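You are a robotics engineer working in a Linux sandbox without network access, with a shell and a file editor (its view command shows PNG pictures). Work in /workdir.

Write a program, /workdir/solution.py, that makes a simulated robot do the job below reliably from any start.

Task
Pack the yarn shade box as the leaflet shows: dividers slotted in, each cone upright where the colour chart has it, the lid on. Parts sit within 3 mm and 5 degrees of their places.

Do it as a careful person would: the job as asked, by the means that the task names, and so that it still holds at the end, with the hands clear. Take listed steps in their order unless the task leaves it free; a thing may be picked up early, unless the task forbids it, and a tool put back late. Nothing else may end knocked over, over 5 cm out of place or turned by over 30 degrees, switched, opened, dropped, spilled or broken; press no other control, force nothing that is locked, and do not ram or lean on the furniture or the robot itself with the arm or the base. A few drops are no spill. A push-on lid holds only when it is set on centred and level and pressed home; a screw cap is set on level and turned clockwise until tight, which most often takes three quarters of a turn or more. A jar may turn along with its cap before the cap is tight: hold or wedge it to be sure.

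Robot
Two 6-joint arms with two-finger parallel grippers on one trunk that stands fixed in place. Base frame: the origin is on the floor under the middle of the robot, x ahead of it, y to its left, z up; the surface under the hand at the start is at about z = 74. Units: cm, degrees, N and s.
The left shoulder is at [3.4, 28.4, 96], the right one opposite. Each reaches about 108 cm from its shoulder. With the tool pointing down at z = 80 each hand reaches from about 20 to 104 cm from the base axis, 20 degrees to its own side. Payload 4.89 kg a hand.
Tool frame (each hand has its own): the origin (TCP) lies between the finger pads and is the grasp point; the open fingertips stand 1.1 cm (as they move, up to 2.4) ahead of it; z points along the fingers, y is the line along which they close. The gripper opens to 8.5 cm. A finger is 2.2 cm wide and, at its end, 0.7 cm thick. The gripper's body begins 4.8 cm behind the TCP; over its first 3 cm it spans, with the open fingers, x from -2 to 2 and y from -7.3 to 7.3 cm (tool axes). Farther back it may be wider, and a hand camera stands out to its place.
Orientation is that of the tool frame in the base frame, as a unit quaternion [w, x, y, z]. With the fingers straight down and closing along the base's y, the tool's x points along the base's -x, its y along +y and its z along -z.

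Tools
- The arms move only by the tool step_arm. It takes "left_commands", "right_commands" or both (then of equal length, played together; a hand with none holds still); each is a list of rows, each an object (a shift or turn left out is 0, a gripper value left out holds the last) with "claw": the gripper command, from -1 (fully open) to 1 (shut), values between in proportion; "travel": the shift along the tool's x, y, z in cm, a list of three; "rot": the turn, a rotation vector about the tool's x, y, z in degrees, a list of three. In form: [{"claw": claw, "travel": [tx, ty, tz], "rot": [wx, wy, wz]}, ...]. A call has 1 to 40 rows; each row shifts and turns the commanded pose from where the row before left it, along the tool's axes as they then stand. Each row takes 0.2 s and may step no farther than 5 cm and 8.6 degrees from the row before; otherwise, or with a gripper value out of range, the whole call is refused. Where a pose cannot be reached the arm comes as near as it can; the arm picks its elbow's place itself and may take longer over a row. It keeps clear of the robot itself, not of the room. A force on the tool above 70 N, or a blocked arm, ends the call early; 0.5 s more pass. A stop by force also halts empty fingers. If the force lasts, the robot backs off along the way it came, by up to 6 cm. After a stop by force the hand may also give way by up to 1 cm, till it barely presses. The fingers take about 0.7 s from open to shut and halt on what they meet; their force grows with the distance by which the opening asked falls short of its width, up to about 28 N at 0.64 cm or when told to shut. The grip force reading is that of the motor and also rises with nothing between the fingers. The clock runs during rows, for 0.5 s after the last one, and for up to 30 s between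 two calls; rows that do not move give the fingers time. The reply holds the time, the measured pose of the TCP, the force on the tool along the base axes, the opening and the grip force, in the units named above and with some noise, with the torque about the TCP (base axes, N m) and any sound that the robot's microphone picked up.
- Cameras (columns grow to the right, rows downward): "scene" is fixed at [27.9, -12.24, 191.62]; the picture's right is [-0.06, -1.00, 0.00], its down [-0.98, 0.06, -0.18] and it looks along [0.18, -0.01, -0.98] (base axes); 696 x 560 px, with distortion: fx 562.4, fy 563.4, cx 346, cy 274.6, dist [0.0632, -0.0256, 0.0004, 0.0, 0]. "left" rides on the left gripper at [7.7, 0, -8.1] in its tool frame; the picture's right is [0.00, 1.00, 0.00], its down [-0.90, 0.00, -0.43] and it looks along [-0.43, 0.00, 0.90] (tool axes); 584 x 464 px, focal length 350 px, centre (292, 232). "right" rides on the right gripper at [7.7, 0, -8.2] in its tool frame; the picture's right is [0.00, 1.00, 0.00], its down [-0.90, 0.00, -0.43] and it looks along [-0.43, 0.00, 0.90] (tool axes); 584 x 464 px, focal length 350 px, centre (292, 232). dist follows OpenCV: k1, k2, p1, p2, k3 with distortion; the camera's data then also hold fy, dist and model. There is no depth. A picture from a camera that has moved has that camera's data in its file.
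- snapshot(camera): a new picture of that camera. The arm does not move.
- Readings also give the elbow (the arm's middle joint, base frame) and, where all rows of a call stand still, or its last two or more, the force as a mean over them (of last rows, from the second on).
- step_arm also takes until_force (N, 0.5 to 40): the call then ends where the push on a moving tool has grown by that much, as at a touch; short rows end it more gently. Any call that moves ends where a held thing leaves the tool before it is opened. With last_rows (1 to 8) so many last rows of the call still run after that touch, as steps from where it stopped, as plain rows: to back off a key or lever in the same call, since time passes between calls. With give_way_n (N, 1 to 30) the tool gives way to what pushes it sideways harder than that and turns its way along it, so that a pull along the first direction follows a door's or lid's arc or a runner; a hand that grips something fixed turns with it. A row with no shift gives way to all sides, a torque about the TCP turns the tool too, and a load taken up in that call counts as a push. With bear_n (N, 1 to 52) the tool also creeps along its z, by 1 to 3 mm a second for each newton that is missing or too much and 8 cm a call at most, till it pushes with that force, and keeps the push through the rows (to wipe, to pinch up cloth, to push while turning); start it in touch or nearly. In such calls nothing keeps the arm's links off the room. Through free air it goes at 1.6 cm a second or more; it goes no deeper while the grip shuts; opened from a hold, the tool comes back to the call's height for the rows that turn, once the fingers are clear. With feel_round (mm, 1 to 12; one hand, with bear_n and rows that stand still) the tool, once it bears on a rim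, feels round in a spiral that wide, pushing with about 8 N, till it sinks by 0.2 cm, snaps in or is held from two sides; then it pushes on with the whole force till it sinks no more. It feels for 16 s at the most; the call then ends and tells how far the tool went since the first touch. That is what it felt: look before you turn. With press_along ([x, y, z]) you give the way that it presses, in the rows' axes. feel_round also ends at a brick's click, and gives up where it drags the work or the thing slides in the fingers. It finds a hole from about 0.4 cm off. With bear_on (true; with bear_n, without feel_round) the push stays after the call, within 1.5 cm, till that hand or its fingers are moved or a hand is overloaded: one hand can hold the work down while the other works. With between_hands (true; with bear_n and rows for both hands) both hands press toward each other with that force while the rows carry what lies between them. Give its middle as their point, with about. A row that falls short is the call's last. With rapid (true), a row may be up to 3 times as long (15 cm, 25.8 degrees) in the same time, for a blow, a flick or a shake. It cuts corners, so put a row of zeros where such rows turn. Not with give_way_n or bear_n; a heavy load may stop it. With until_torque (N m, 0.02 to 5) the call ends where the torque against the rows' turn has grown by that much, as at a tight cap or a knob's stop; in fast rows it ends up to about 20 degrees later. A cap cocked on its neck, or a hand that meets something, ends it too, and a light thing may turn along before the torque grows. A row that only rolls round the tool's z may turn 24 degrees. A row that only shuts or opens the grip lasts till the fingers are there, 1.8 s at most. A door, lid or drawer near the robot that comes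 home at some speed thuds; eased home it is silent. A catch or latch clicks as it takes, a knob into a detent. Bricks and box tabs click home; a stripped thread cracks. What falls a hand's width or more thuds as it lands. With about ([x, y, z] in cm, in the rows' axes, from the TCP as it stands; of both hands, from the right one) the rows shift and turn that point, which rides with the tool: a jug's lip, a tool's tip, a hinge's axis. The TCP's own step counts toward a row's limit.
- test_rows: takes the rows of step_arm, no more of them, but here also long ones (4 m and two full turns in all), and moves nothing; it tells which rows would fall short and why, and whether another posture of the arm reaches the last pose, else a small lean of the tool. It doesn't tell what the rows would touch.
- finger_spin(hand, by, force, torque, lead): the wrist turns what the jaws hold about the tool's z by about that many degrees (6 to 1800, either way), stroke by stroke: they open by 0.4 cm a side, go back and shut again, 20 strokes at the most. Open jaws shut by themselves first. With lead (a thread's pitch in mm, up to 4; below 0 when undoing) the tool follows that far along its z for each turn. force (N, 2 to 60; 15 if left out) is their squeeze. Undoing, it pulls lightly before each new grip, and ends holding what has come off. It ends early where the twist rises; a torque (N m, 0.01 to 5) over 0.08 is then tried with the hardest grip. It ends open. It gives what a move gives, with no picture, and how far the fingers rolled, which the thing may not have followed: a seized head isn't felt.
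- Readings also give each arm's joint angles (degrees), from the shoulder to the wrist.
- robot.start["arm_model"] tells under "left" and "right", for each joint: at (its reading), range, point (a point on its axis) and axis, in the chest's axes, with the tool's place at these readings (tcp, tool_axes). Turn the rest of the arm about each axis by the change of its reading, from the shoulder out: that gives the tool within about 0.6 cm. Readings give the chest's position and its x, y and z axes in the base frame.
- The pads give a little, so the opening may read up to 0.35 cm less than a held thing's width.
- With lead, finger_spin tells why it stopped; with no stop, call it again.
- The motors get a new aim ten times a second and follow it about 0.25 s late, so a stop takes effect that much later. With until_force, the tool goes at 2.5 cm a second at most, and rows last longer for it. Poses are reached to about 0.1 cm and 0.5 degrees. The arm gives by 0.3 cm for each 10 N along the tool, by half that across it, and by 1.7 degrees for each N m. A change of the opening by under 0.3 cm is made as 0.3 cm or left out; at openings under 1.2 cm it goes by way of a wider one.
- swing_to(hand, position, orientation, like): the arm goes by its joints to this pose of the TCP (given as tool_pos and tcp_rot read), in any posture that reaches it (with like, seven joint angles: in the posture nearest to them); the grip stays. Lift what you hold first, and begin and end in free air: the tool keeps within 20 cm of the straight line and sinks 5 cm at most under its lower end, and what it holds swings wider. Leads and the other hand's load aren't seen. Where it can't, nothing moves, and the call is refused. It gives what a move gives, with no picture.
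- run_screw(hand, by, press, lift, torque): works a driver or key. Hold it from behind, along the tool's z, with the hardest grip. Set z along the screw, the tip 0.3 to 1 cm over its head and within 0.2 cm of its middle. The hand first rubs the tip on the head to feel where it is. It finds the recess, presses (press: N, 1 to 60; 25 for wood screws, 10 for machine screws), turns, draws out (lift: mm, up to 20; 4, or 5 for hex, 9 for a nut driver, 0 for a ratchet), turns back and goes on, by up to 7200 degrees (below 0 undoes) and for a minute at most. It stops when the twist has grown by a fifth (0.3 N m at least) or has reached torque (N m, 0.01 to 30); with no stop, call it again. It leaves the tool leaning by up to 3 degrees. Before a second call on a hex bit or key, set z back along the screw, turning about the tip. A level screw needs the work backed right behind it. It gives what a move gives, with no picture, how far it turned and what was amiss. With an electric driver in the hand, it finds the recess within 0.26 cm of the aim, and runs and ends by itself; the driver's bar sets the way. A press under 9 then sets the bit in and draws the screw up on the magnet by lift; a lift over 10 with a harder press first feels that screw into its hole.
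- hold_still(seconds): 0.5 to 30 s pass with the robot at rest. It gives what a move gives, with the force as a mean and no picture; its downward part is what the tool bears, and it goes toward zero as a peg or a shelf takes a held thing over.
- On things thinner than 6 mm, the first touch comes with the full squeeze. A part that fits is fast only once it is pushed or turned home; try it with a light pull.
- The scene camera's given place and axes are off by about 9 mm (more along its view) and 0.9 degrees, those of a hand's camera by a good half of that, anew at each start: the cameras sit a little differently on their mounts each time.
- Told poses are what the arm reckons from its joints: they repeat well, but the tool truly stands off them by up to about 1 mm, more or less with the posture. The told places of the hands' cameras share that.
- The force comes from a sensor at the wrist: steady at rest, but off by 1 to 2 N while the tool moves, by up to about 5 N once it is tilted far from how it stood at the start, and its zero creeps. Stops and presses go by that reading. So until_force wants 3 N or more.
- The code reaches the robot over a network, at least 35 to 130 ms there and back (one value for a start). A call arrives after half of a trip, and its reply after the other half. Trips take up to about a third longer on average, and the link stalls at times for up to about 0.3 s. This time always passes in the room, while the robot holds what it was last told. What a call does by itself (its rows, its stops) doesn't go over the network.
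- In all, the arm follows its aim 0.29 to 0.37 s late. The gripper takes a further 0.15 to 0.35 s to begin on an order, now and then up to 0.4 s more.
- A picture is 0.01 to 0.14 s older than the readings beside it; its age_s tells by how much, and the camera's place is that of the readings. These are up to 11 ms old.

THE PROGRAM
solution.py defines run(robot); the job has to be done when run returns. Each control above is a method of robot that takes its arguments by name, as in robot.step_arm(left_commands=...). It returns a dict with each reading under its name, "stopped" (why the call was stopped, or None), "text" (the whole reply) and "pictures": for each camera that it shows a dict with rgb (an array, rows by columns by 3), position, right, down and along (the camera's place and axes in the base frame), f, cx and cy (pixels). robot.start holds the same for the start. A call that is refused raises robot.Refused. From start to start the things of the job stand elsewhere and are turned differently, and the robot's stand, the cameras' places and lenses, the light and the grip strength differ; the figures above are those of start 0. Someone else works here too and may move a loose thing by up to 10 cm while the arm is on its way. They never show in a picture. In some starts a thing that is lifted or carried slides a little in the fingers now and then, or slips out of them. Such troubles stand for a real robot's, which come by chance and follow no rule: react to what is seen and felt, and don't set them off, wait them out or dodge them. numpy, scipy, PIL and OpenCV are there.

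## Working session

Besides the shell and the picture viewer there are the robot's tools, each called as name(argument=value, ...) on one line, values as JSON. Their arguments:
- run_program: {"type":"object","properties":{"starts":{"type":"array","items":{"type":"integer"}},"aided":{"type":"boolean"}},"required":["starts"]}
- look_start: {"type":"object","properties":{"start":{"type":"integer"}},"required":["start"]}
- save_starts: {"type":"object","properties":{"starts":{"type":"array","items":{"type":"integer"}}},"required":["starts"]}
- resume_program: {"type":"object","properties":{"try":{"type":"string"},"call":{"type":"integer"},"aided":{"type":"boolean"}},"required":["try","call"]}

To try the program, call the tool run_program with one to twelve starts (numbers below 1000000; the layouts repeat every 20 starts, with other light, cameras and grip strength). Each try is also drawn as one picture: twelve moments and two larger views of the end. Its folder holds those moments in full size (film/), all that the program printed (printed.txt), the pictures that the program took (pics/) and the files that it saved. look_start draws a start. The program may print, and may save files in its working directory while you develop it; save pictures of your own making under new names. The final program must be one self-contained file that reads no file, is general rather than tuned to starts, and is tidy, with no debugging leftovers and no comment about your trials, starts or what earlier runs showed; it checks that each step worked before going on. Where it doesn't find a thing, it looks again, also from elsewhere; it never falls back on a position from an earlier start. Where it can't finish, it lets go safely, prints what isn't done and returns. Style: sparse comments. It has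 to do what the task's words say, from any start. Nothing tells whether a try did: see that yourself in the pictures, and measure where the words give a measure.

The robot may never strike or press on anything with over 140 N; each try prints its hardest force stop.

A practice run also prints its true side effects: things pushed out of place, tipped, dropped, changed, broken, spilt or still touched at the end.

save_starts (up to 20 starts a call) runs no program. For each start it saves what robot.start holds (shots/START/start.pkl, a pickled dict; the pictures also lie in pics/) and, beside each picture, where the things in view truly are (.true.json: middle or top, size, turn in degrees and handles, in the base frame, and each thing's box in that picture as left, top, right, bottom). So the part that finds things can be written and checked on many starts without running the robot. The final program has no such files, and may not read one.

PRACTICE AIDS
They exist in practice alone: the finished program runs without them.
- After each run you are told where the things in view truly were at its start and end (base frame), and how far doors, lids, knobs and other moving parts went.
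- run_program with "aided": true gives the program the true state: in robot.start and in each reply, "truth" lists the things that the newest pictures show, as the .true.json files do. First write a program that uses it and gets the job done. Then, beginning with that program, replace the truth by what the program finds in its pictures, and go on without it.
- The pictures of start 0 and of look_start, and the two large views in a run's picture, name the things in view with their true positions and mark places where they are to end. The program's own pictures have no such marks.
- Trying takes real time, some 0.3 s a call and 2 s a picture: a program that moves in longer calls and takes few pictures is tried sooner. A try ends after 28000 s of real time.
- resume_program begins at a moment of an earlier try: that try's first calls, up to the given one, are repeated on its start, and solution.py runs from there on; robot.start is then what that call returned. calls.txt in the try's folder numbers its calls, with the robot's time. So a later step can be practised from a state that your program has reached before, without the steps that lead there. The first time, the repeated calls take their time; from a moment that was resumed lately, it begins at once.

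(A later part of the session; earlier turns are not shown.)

View /tmp/a_032.png

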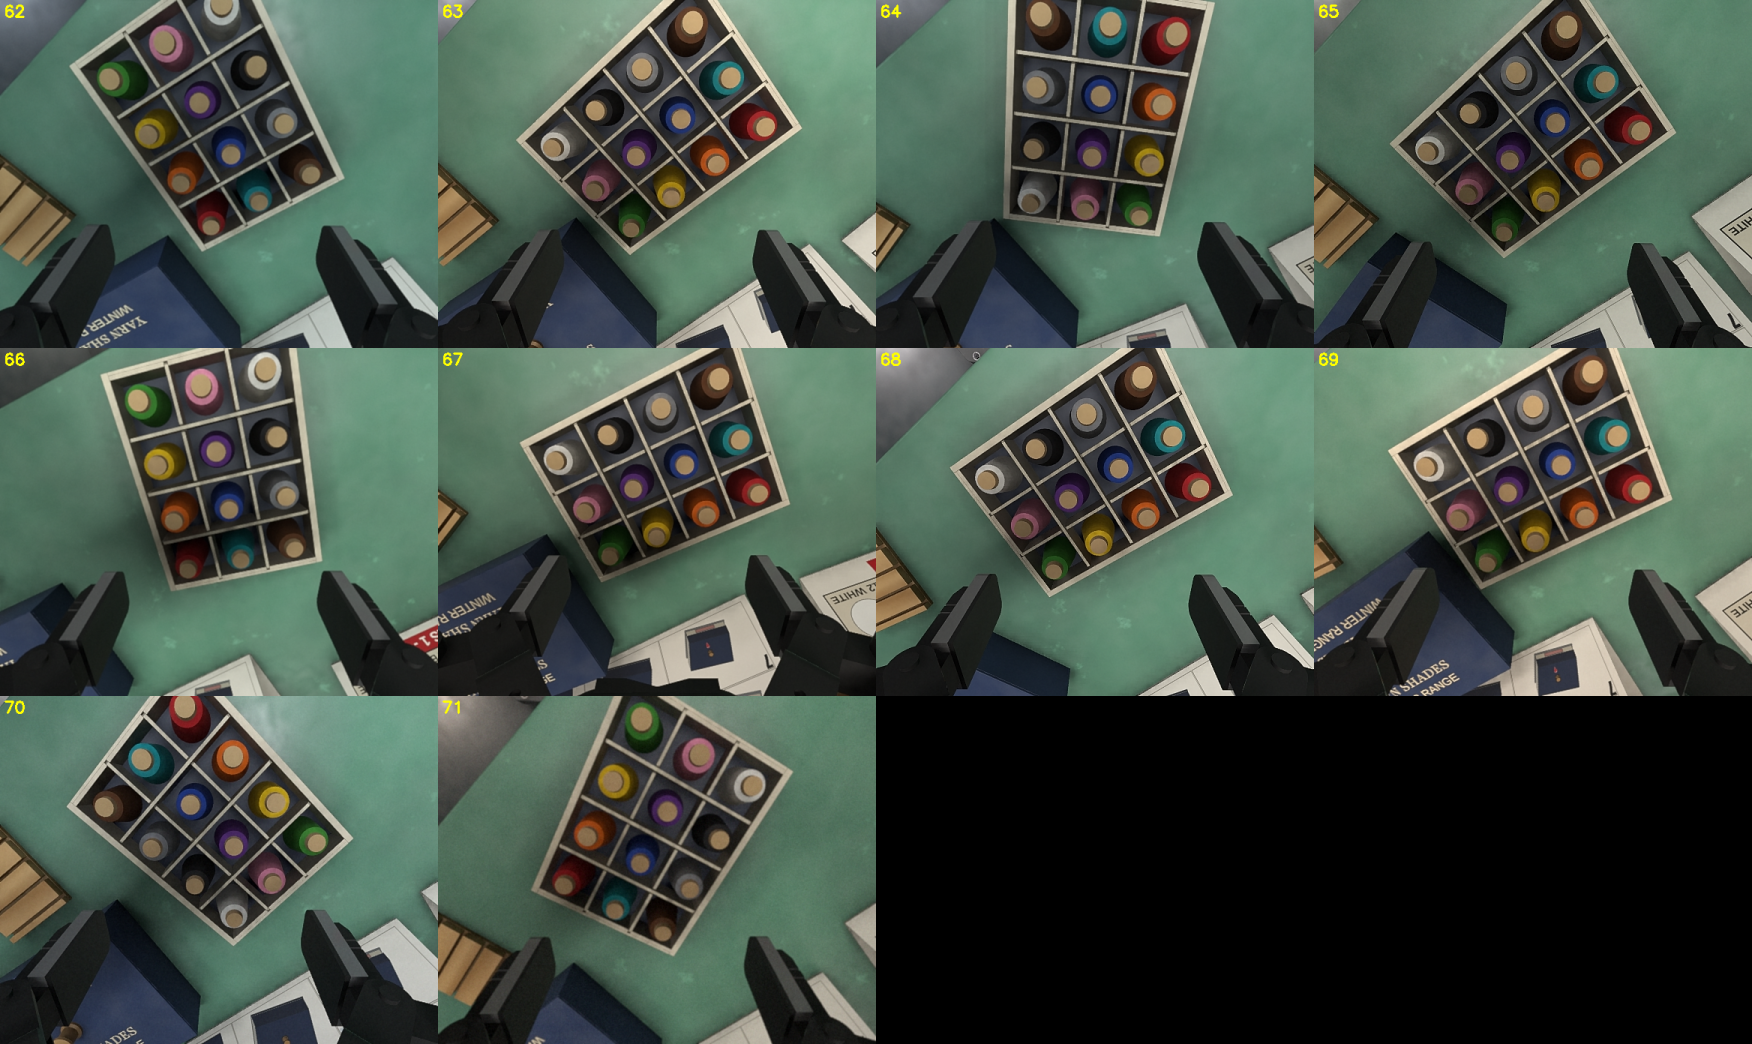

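View /tmp/l_032.png

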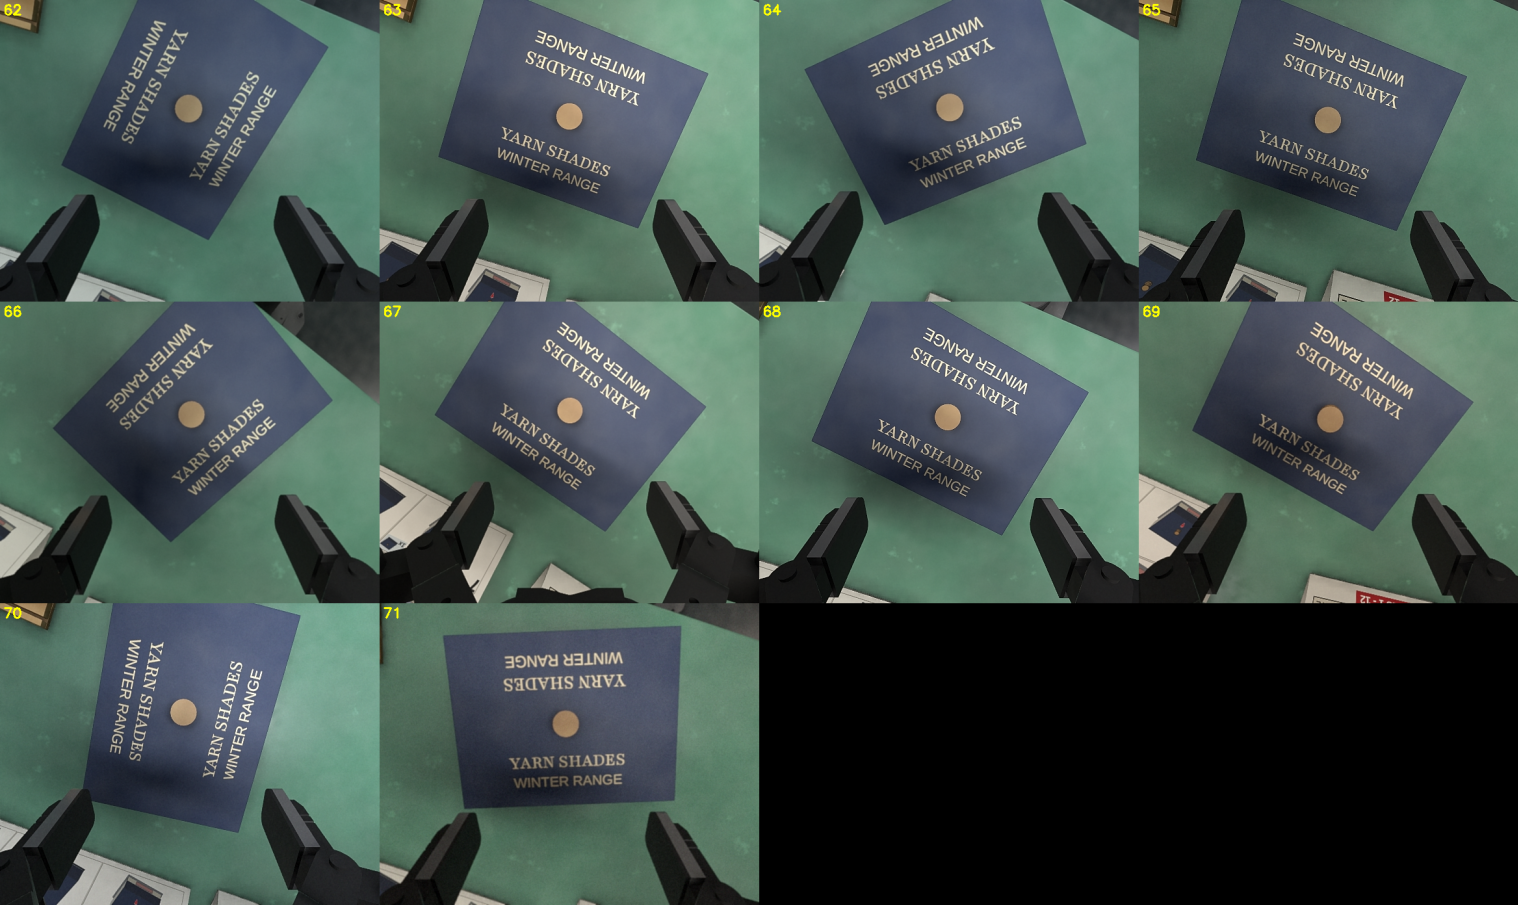

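```bash
cd /workdir; cat > /tmp/meas.py <<'E'
import numpy as np
D={
62:((55.0,-10.5,171),[(54.6,-13.3),(55.5,-7.7)],[(60.6,-11.4),(55.0,-10.5),(49.4,-9.6)],[(62.6,-17.4),(57.0,-16.6),(51.4,-15.7),(45.7,-14.8),(63.6,-11.8),(57.9,-10.9),(52.3,-10.1),(46.7,-9.2),(64.4,-6.2),(58.7,-5.3)],None),
63:((59.8,-8.2,-90),[(62.7,-8.2),(57.0,-8.2)],[(59.8,-8.2),(59.9,-13.9)],[(65.5,-11.1),(65.6,-16.7),(59.9,-5.4),(59.9,-11.1),(59.9,-16.8),(54.1,-5.4),(54.1,-11.1),(54.0,-16.8)],(59.8,-8.2)),
64:((65.6,-0.3,-42),[(67.5,1.8),(63.7,-2.4)],[(65.6,-0.3),(69.8,-4.1)],[(71.6,2.0),(75.9,-1.9),(63.6,1.7),(67.8,-2.2),(72.0,-6.1),(59.7,-2.6),(63.9,-6.4),(68.2,-10.3)],(65.7,-0.3)),
65:((69.2,-5.1,-90),[(72.1,-5.1),(66.4,-5.1)],[(69.3,-5.1),(69.2,-10.9)],[(74.9,-8.0),(74.9,-13.7),(69.2,-2.2),(69.2,-8.0),(69.2,-13.6),(63.5,-2.2),(63.4,-7.9),(63.5,-13.6)],(69.2,-5.2)),
66:((48.9,5.3,169),[(48.4,2.5),(49.5,8.1)],[(54.5,4.1),(48.9,5.2),(43.3,6.4)],[(56.1,-2.0),(50.6,-0.9),(45.0,0.2),(39.4,1.3),(57.3,3.6),(51.8,4.7),(46.1,5.8),(40.5,6.9),(58.4,9.2),(52.8,10.3)],None),
67:((60.8,5.1,-95.4),[(63.6,4.9),(57.9,5.4)],[(60.7,5.1),(60.2,-0.5)],[(66.2,1.7),(65.6,-4.0),(61.0,7.9),(60.5,2.3),(60.0,-3.4),(55.4,8.4),(54.8,2.8),(54.3,-2.9)],(60.8,5.1)),
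68:((59.6,-7.5,-97),[(62.4,-7.8),(56.7,-7.1)],[(59.5,-7.5),(58.9,-13.1)],[(64.9,-11.0),(64.2,-16.6),(59.9,-4.6),(59.2,-10.3),(58.6,-15.9),(54.2,-4.0),(53.6,-9.6),(52.8,-15.2)],(59.6,-7.5)),
69:((69.8,1.9,-97),[(72.7,1.6),(67.0,2.3)],[(70.5,7.6),(69.8,1.9),(69.2,-3.8)],[(76.5,9.8),(75.8,4.0),(75.2,-1.6),(74.4,-7.3),(70.8,10.4),(70.2,4.8),(69.5,-0.9),(68.9,-6.6),(65.1,11.1),(64.5,5.4)],None),
70:((65.5,-5.1,8),[(65.2,-2.3),(65.9,-8.0)],[(59.8,-5.9),(65.5,-5.2),(71.2,-4.4)],[(67.6,0.8),(73.1,1.7),(62.7,-5.5),(68.4,-4.7),(74.0,-4.0),(57.9,-11.9),(63.5,-11.2),(69.1,-10.4),(74.7,-9.6)],(65.5,-5.1)),
71:((64.9,-10.8,109),[(62.3,-11.7),(67.7,-9.9)],[(66.8,-16.2),(65.0,-10.8),(63.2,-5.3)],[(62.2,-20.7),(60.4,-15.3),(58.6,-9.9),(56.8,-4.6),(65.8,-13.5),(64.0,-8.1),(62.3,-2.8),(73.1,-17.1),(71.3,-11.7),(69.4,-6.3)],None)}
D[67]=((60.8,5.1,-95),)+D[67][1:]
P=5.7
for s,(b,L,S,C,lid) in D.items():
    a=np.radians(b[2]);R=np.array([[np.cos(a),np.sin(a)],[-np.sin(a),np.cos(a)]])
    loc=lambda p:R@(np.array(p)-b[:2])
    def err(ps,pl): return max(min(np.linalg.norm(loc(p)-q) for q in np.array(pl)) for p in ps)*10
    cells=[((i-1.5)*P,(1-j)*P) for j in range(3) for i in range(4)]
    idx=[int(np.argmin([np.linalg.norm(loc(p)-np.array(q)) for q in cells]))+1 for p in C]
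    print(s,'long %.1f short %.1f cones %.1f lid %s mm'%(err(L,[(0,P/2),(0,-P/2)]),err(S,[(-P,0),(0,0),(P,0)]),err(C,cells),'%.1f'%err([lid],[(0,0)]) if lid else '-'),idx)
E
python3 /tmp/meas.py; grep -n "#" solution.py | cut -c1-170 | head -60; grep -n "open(\|np.load\|imread\|imwrite\|truth\|pickle" solution.py
```

```text
62 long 0.6 short 0.3 cones 1.6 lid - mm [1, 2, 3, 4, 5, 6, 7, 8, 9, 10]
63 long 0.5 short 1.0 cones 1.1 lid 0.0 mm [3, 4, 6, 7, 8, 10, 11, 12]
64 long 0.2 short 0.4 cones 1.8 lid 1.0 mm [3, 4, 6, 7, 8, 10, 11, 12]
65 long 0.5 short 1.0 cones 1.1 lid 1.0 mm [3, 4, 6, 7, 8, 10, 11, 12]
66 long 0.6 short 1.1 cones 1.3 lid - mm [1, 2, 3, 4, 5, 6, 7, 8, 9, 10]
67 long 0.8 short 1.3 cones 1.6 lid 0.0 mm [3, 4, 6, 7, 8, 10, 11, 12]
68 long 0.9 short 1.0 cones 1.4 lid 0.0 mm [3, 4, 6, 7, 8, 10, 11, 12]
69 long 0.9 short 1.0 cones 1.4 lid - mm [1, 2, 3, 4, 5, 6, 7, 8, 9, 10]
70 long 1.0 short 1.1 cones 1.6 lid 0.0 mm [3, 4, 6, 7, 8, 9, 10, 11, 12]
71 long 1.1 short 1.9 cones 2.0 lid - mm [1, 2, 3, 4, 6, 7, 8, 9, 10, 11]
13:# Sizes in cm. Heights are above the table. The box's label is on its -y wall.
25:# The chart's shades in order, as the logarithm of the yarn's RGB over that of the cone's core.
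30:# The yarns' flanks, the card and the cores, as RGB over that of the box's rim.
287:        # The commanded pose is never told, so its estimate is drawn toward the measured one.
543:    # At an end the top's colour changes and it ceases to stand out from both sides; a notch is only darker.
827:# The tool's pose in a part's frame before and after the fingers shut; press is a further way to feel forward.
1376:# Shifts of a divider's end in search of its groove: back from the wall, and along it.
1801:        # The lid hides the box, but it can sink to its seat only around the box's walls.
```

View /tmp/e_032.png

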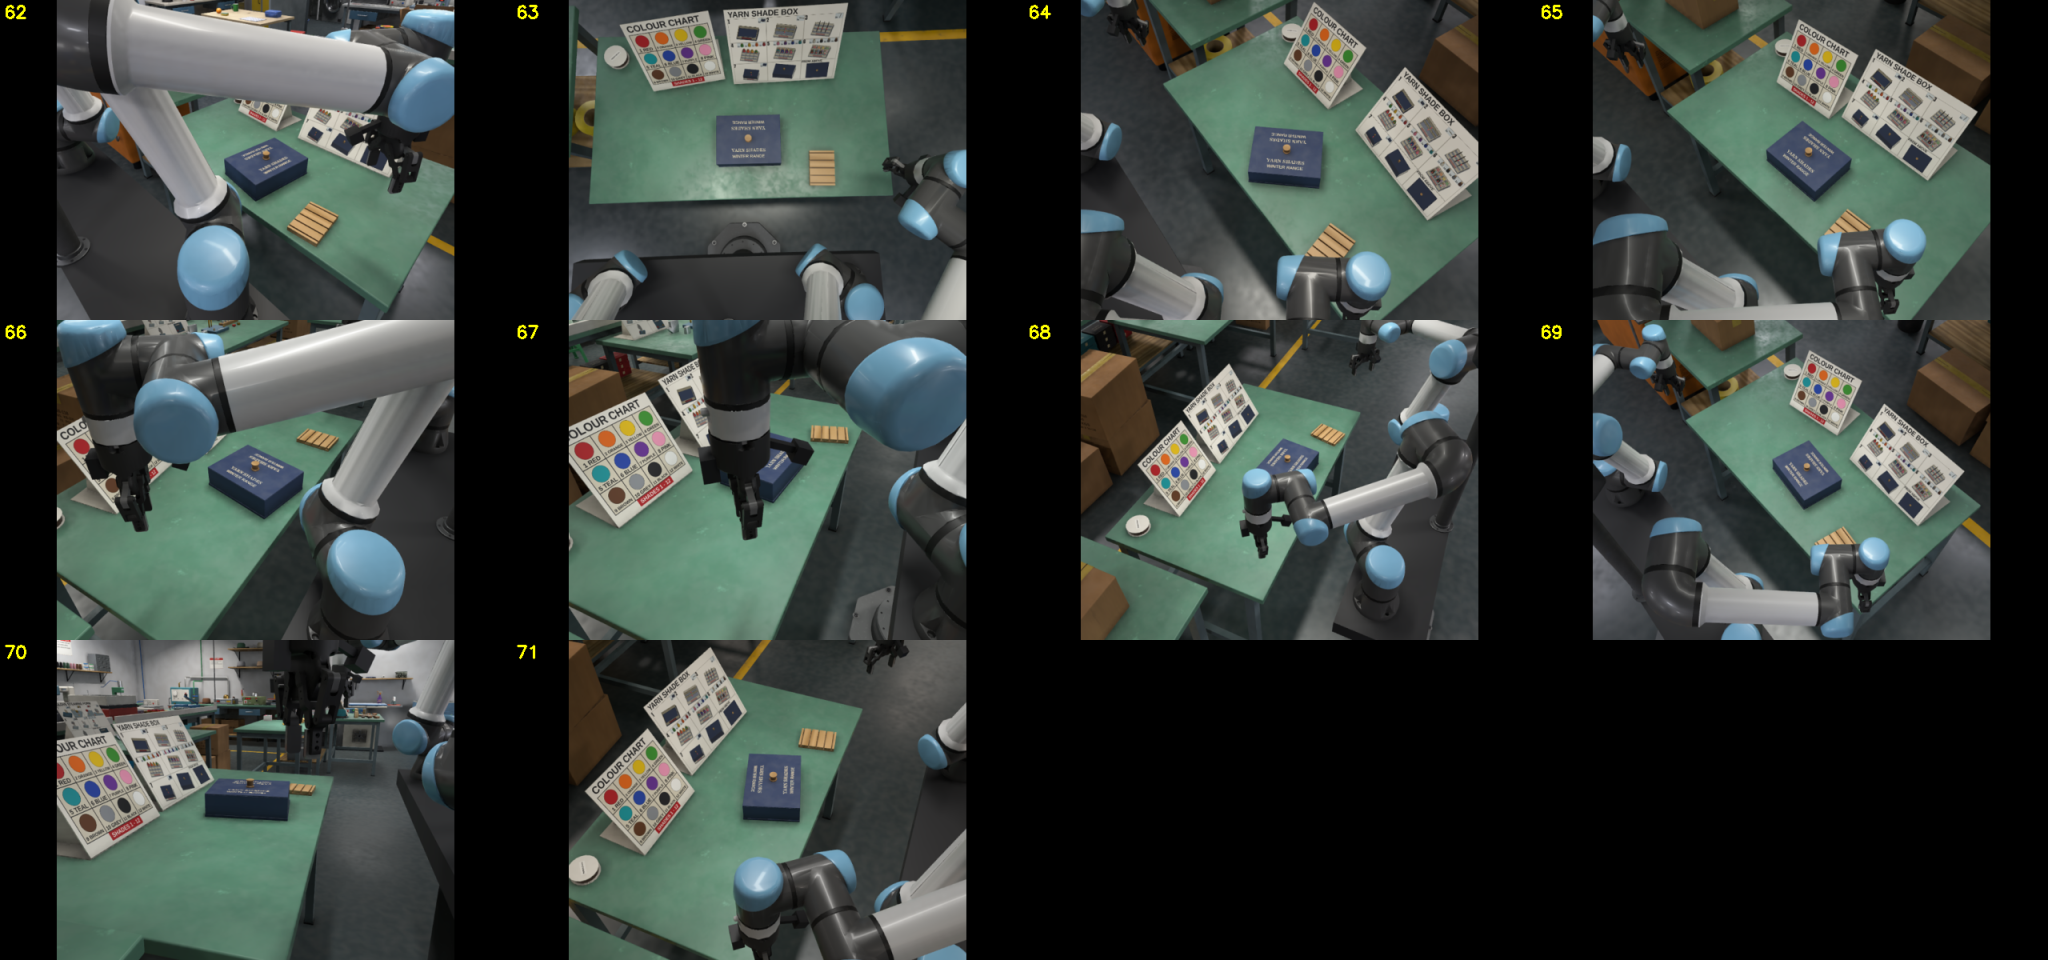

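View /tmp/a_031.png

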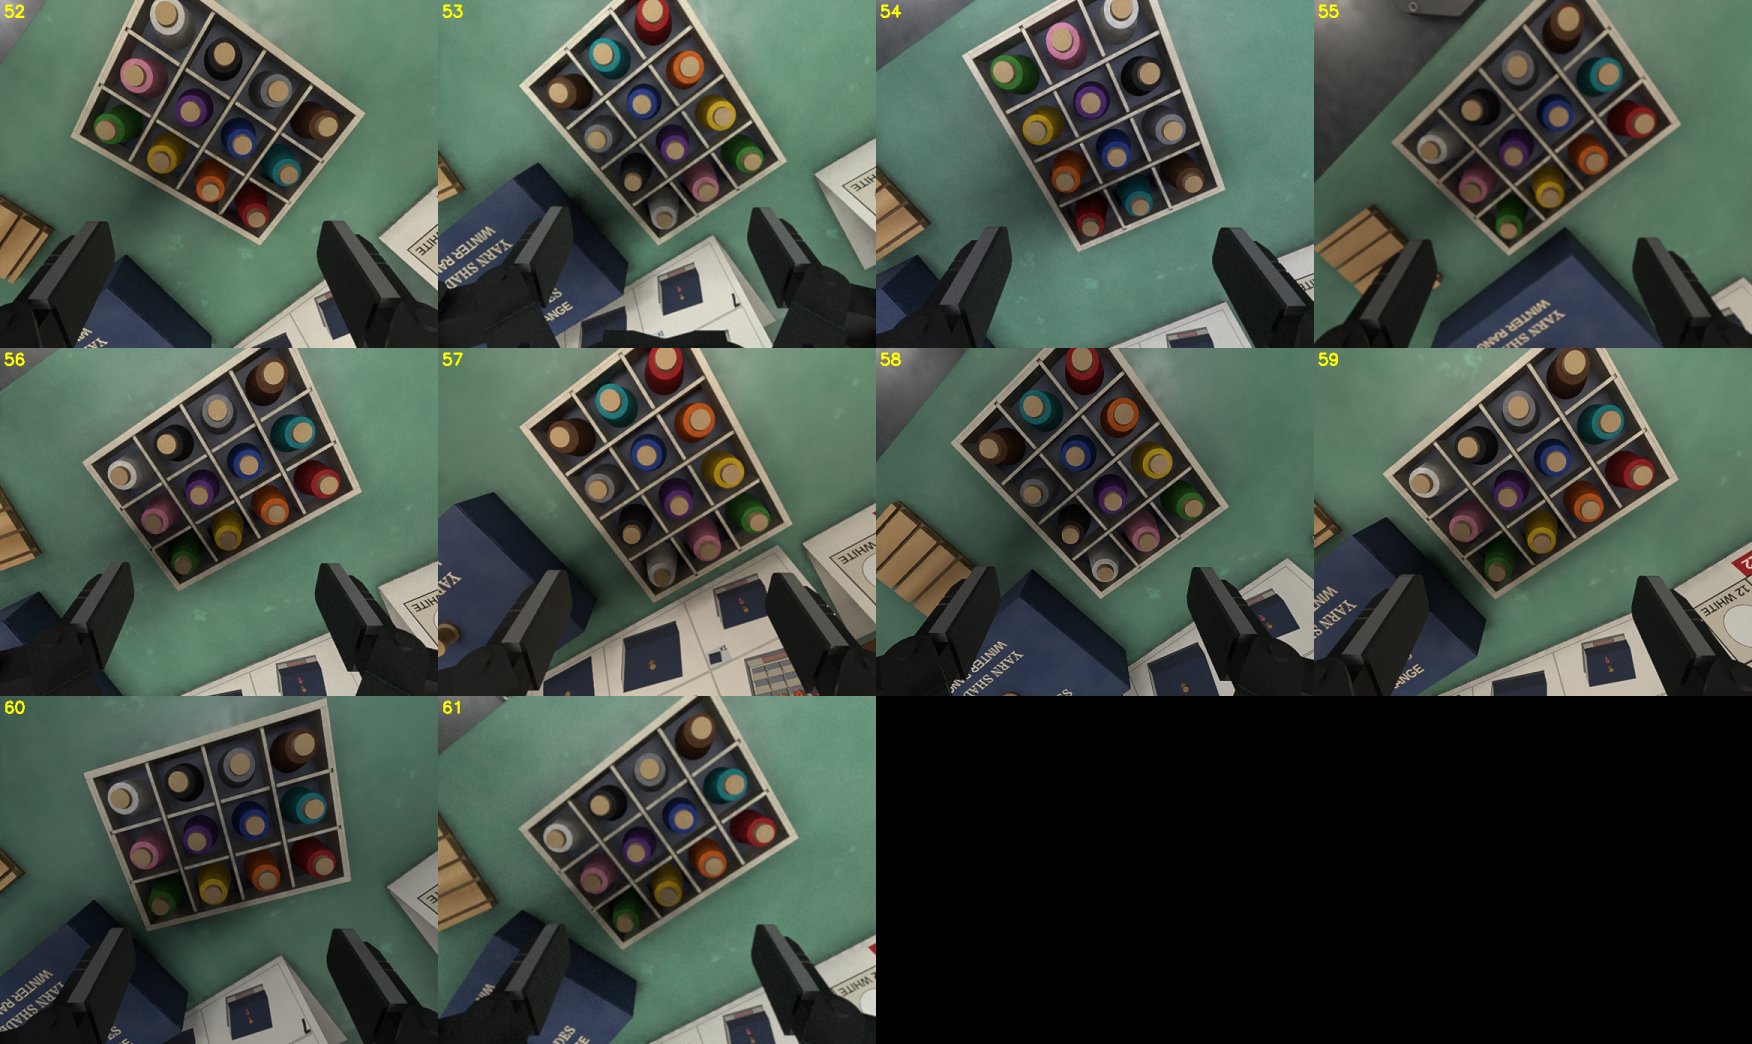

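```bash
cd /workdir; sed -n 1735,1836p solution.py; for s in 62 63 64 65 66 67 68 69 70 71; do echo "== $s"; cat runs/032_start$s/printed.txt; done
```

```text
    def in_place(self, part, place, within=0.19):
        error = (self.box.pose @ place).inverse() @ part.pose
        straight = part in self.cones or abs(wrap(error.yaw, 180)) < 2.5
        return part.standing and straight and np.linalg.norm(error.p[:2]) < within and abs(error.p[2]) < 0.28

    def pack(self, part):
        """One go at putting a part in its place; True once it is there. Dividers of one length are interchangeable."""
        twins = [twin for twin in self.parts if twin.name == part.name and not twin.packed]
        for twin in twins:
            if not twin.sure:
                self.hunt(twin)
        if self.in_place(part, part.place):
            part.packed, self.spurned = True, []
            return True
        for cone in self.cones:
            if cone is not part and cone.sure and np.linalg.norm((cone.centre - self.box.pose(part.place.p))[:2]) < 3:
                self.set_down(self.take(cone))
                return False
        if len(twins) > 1:
            twin = min(twins, key=self.effort)
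            part.pose, twin.pose = twin.pose, part.pose
        arm = self.take(part)
        if arm.held.inverse().lean > 42:
            arm = self.hand_over(arm)
        if self.packer(arm, part) is arm:
            (self.put_cone if part in self.cones else self.put_card)(arm, part.place)
        else:
            self.set_down(arm)
        return False

    def effort(self, card):
        """Dividers that have left the rack come first, then the nearer ones."""
        plan = self.plan(card)
        return 20 * self.racked(card) + plan.cost + card.centre[0] / 20 if plan else np.inf

    def audit(self, parts):
        """Measures the box and these parts in it; True if all are in place."""
        arm = self.use(self.right)
        centre, heading = self.box.pose(RIM * Z), arm.heading(self.box.pose.p)
        views = [arm.inspect(centre, 28, heading + yaw, tilt) for yaw, tilt in ((60, 8), (0, -8), (-60, 8))]
        views = [view for view in views if view]
        if not (views and self.track_box(*views)):
            self.survey_box(arm)
            return False
        for part in parts:
            pose = self.refit(views, part)
            part.pose, part.sure = pose or part.pose, bool(pose)
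        if parts is self.cones:
            self.sort_shades(views)
        for part in parts:
            part.packed = part.sure and self.in_place(part, part.place, 0.22)
        return all(part.packed for part in parts)

    def fill(self, parts):
        """Packs the parts that are not yet in place, in their order, and then checks them all."""
        for part in parts:
            if not part.packed:
                self.persist(self.pack, part)
        return self.audit(parts)

    def close(self):
        """One go at the lid, once the cones are all in place under it; True when it is on."""
        lid = self.lid
        if not lid.sure:
            self.hunt(lid)
        # The lid hides the box, but it can sink to its seat only around the box's walls.
        lid.packed = self.in_place(lid, lid.place, 1.5)
        if lid.packed:
            return True
        if self.near_box(lid.pose(lid.points), -0.5) or not lid.standing:
            self.set_down(self.take(lid))
        elif self.fill(self.cones):
            self.put_lid(self.take(lid))
        return False

    def finish(self):
        self.withdraw()
        for arm in self.arms:
            try:
                arm.park()
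            except Failure as trouble:
                print(f"The {arm.side} arm is not parked:", trouble)
        missing = [part.name for part in self.parts if not part.packed]
        print("Not in place: " + ", ".join(missing) if missing else "The box is packed.")

    def run(self):
        try:
            self.persist(self.prepare, self.left)
            self.persist(self.survey_cones)
            self.persist(self.prepare, self.right)
            self.persist(self.survey_rest)
            self.persist(self.fill, self.cards)
            self.persist(self.close)
        except Unfinished as trouble:
            print("Stopped:", trouble)
        finally:
            self.finish()


def run(robot):
    Job(robot).run()
== 62
The box is packed.
== 63
Trying again: the green cone is not where it was
The box is packed.
== 64
Trying again: the green cone is not where it was
The box is packed.
== 65
Trying again: the red cone is not where it was
The box is packed.
== 66
The box is packed.
== 67
Trying again: the pink cone is not where it was
The box is packed.
== 68
Trying again: the short divider is not where it was
Trying again: the blue cone slipped out
Trying again: the blue cone is not where it was
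Trying again: the black cone slipped out
The box is packed.
== 69
The box is packed.
== 70
The box is packed.
== 71
Trying again: the purple cone slipped out
The box is packed.
```

View /tmp/e_031.png

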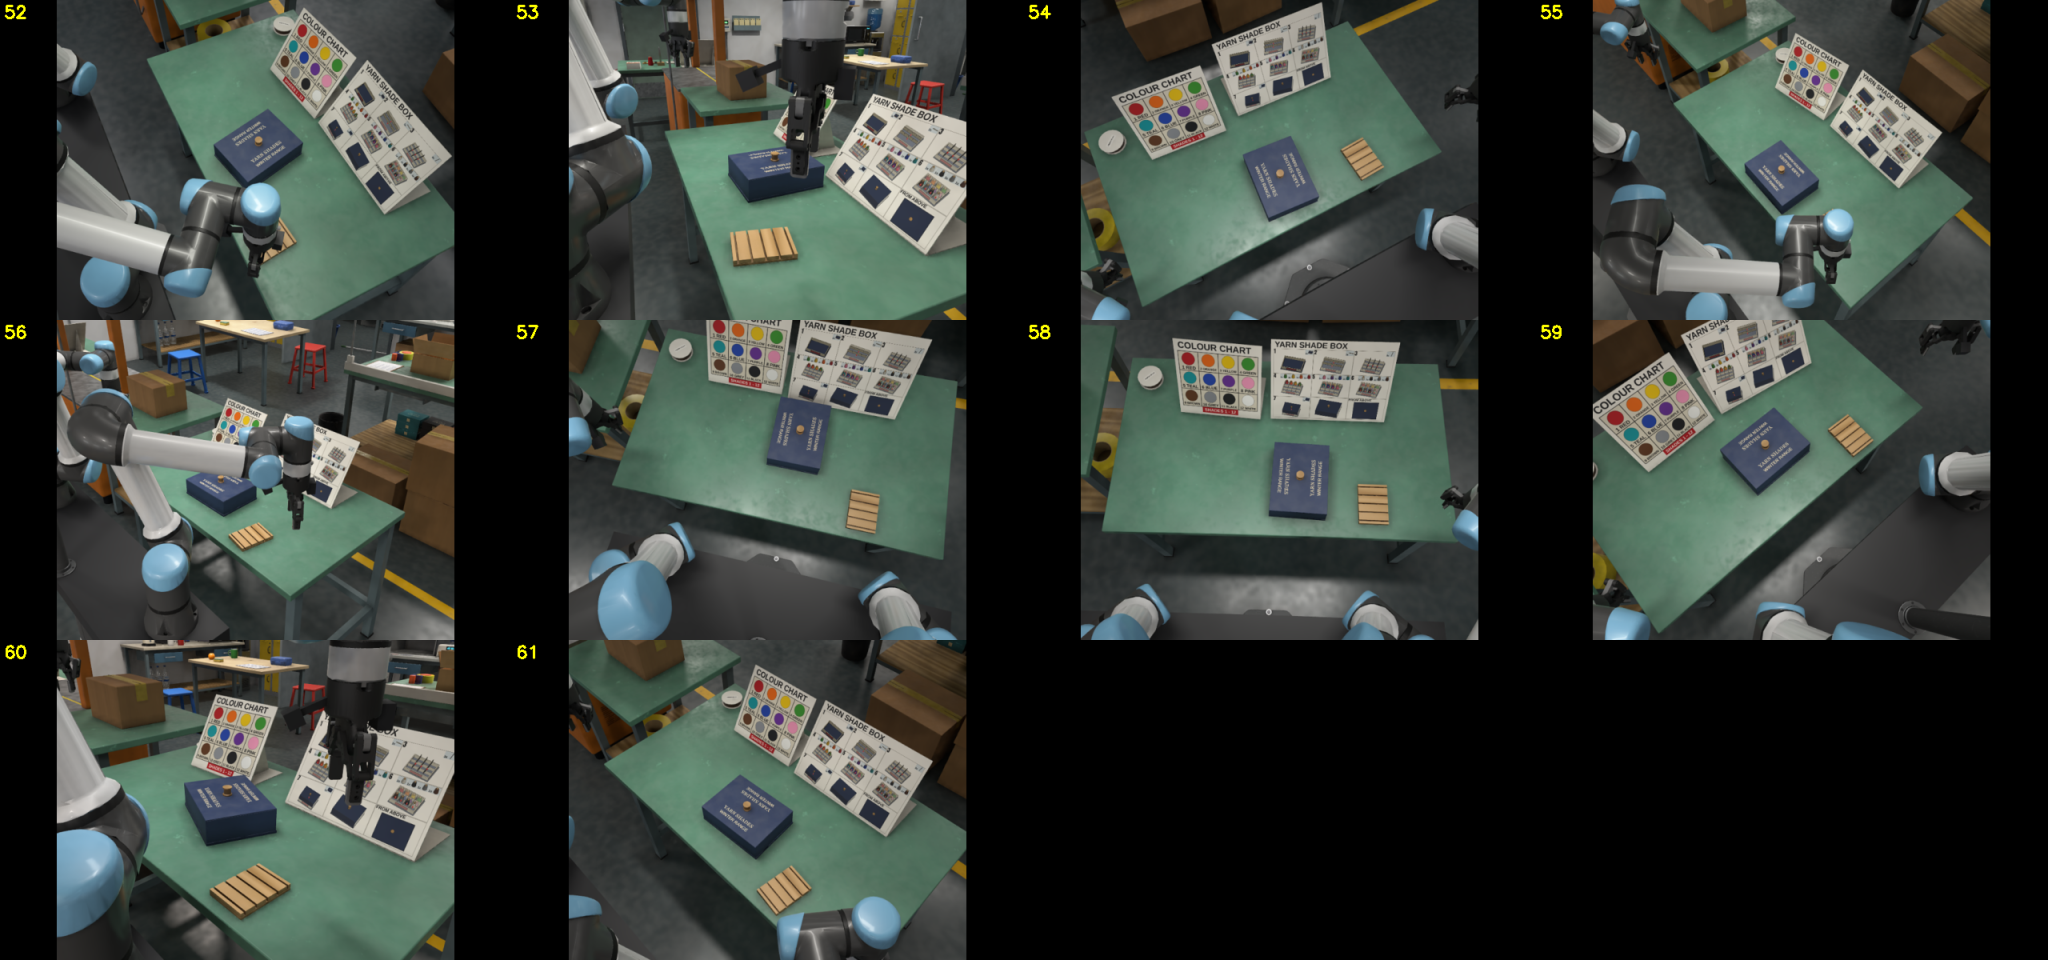

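```bash
cd /workdir; cmp solution.py runs/031_start52/solution.py && cmp solution.py runs/032_start71/solution.py && echo "same file"; python3 -m py_compile solution.py && echo ok; cat runs/031_start*/printed.txt | sort | uniq -c
```

```text
same file
ok
     10 The box is packed.
      1 Trying again: the lid slipped out
      1 Trying again: the red cone is not where it was
      1 Trying again: the white cone slipped out
```

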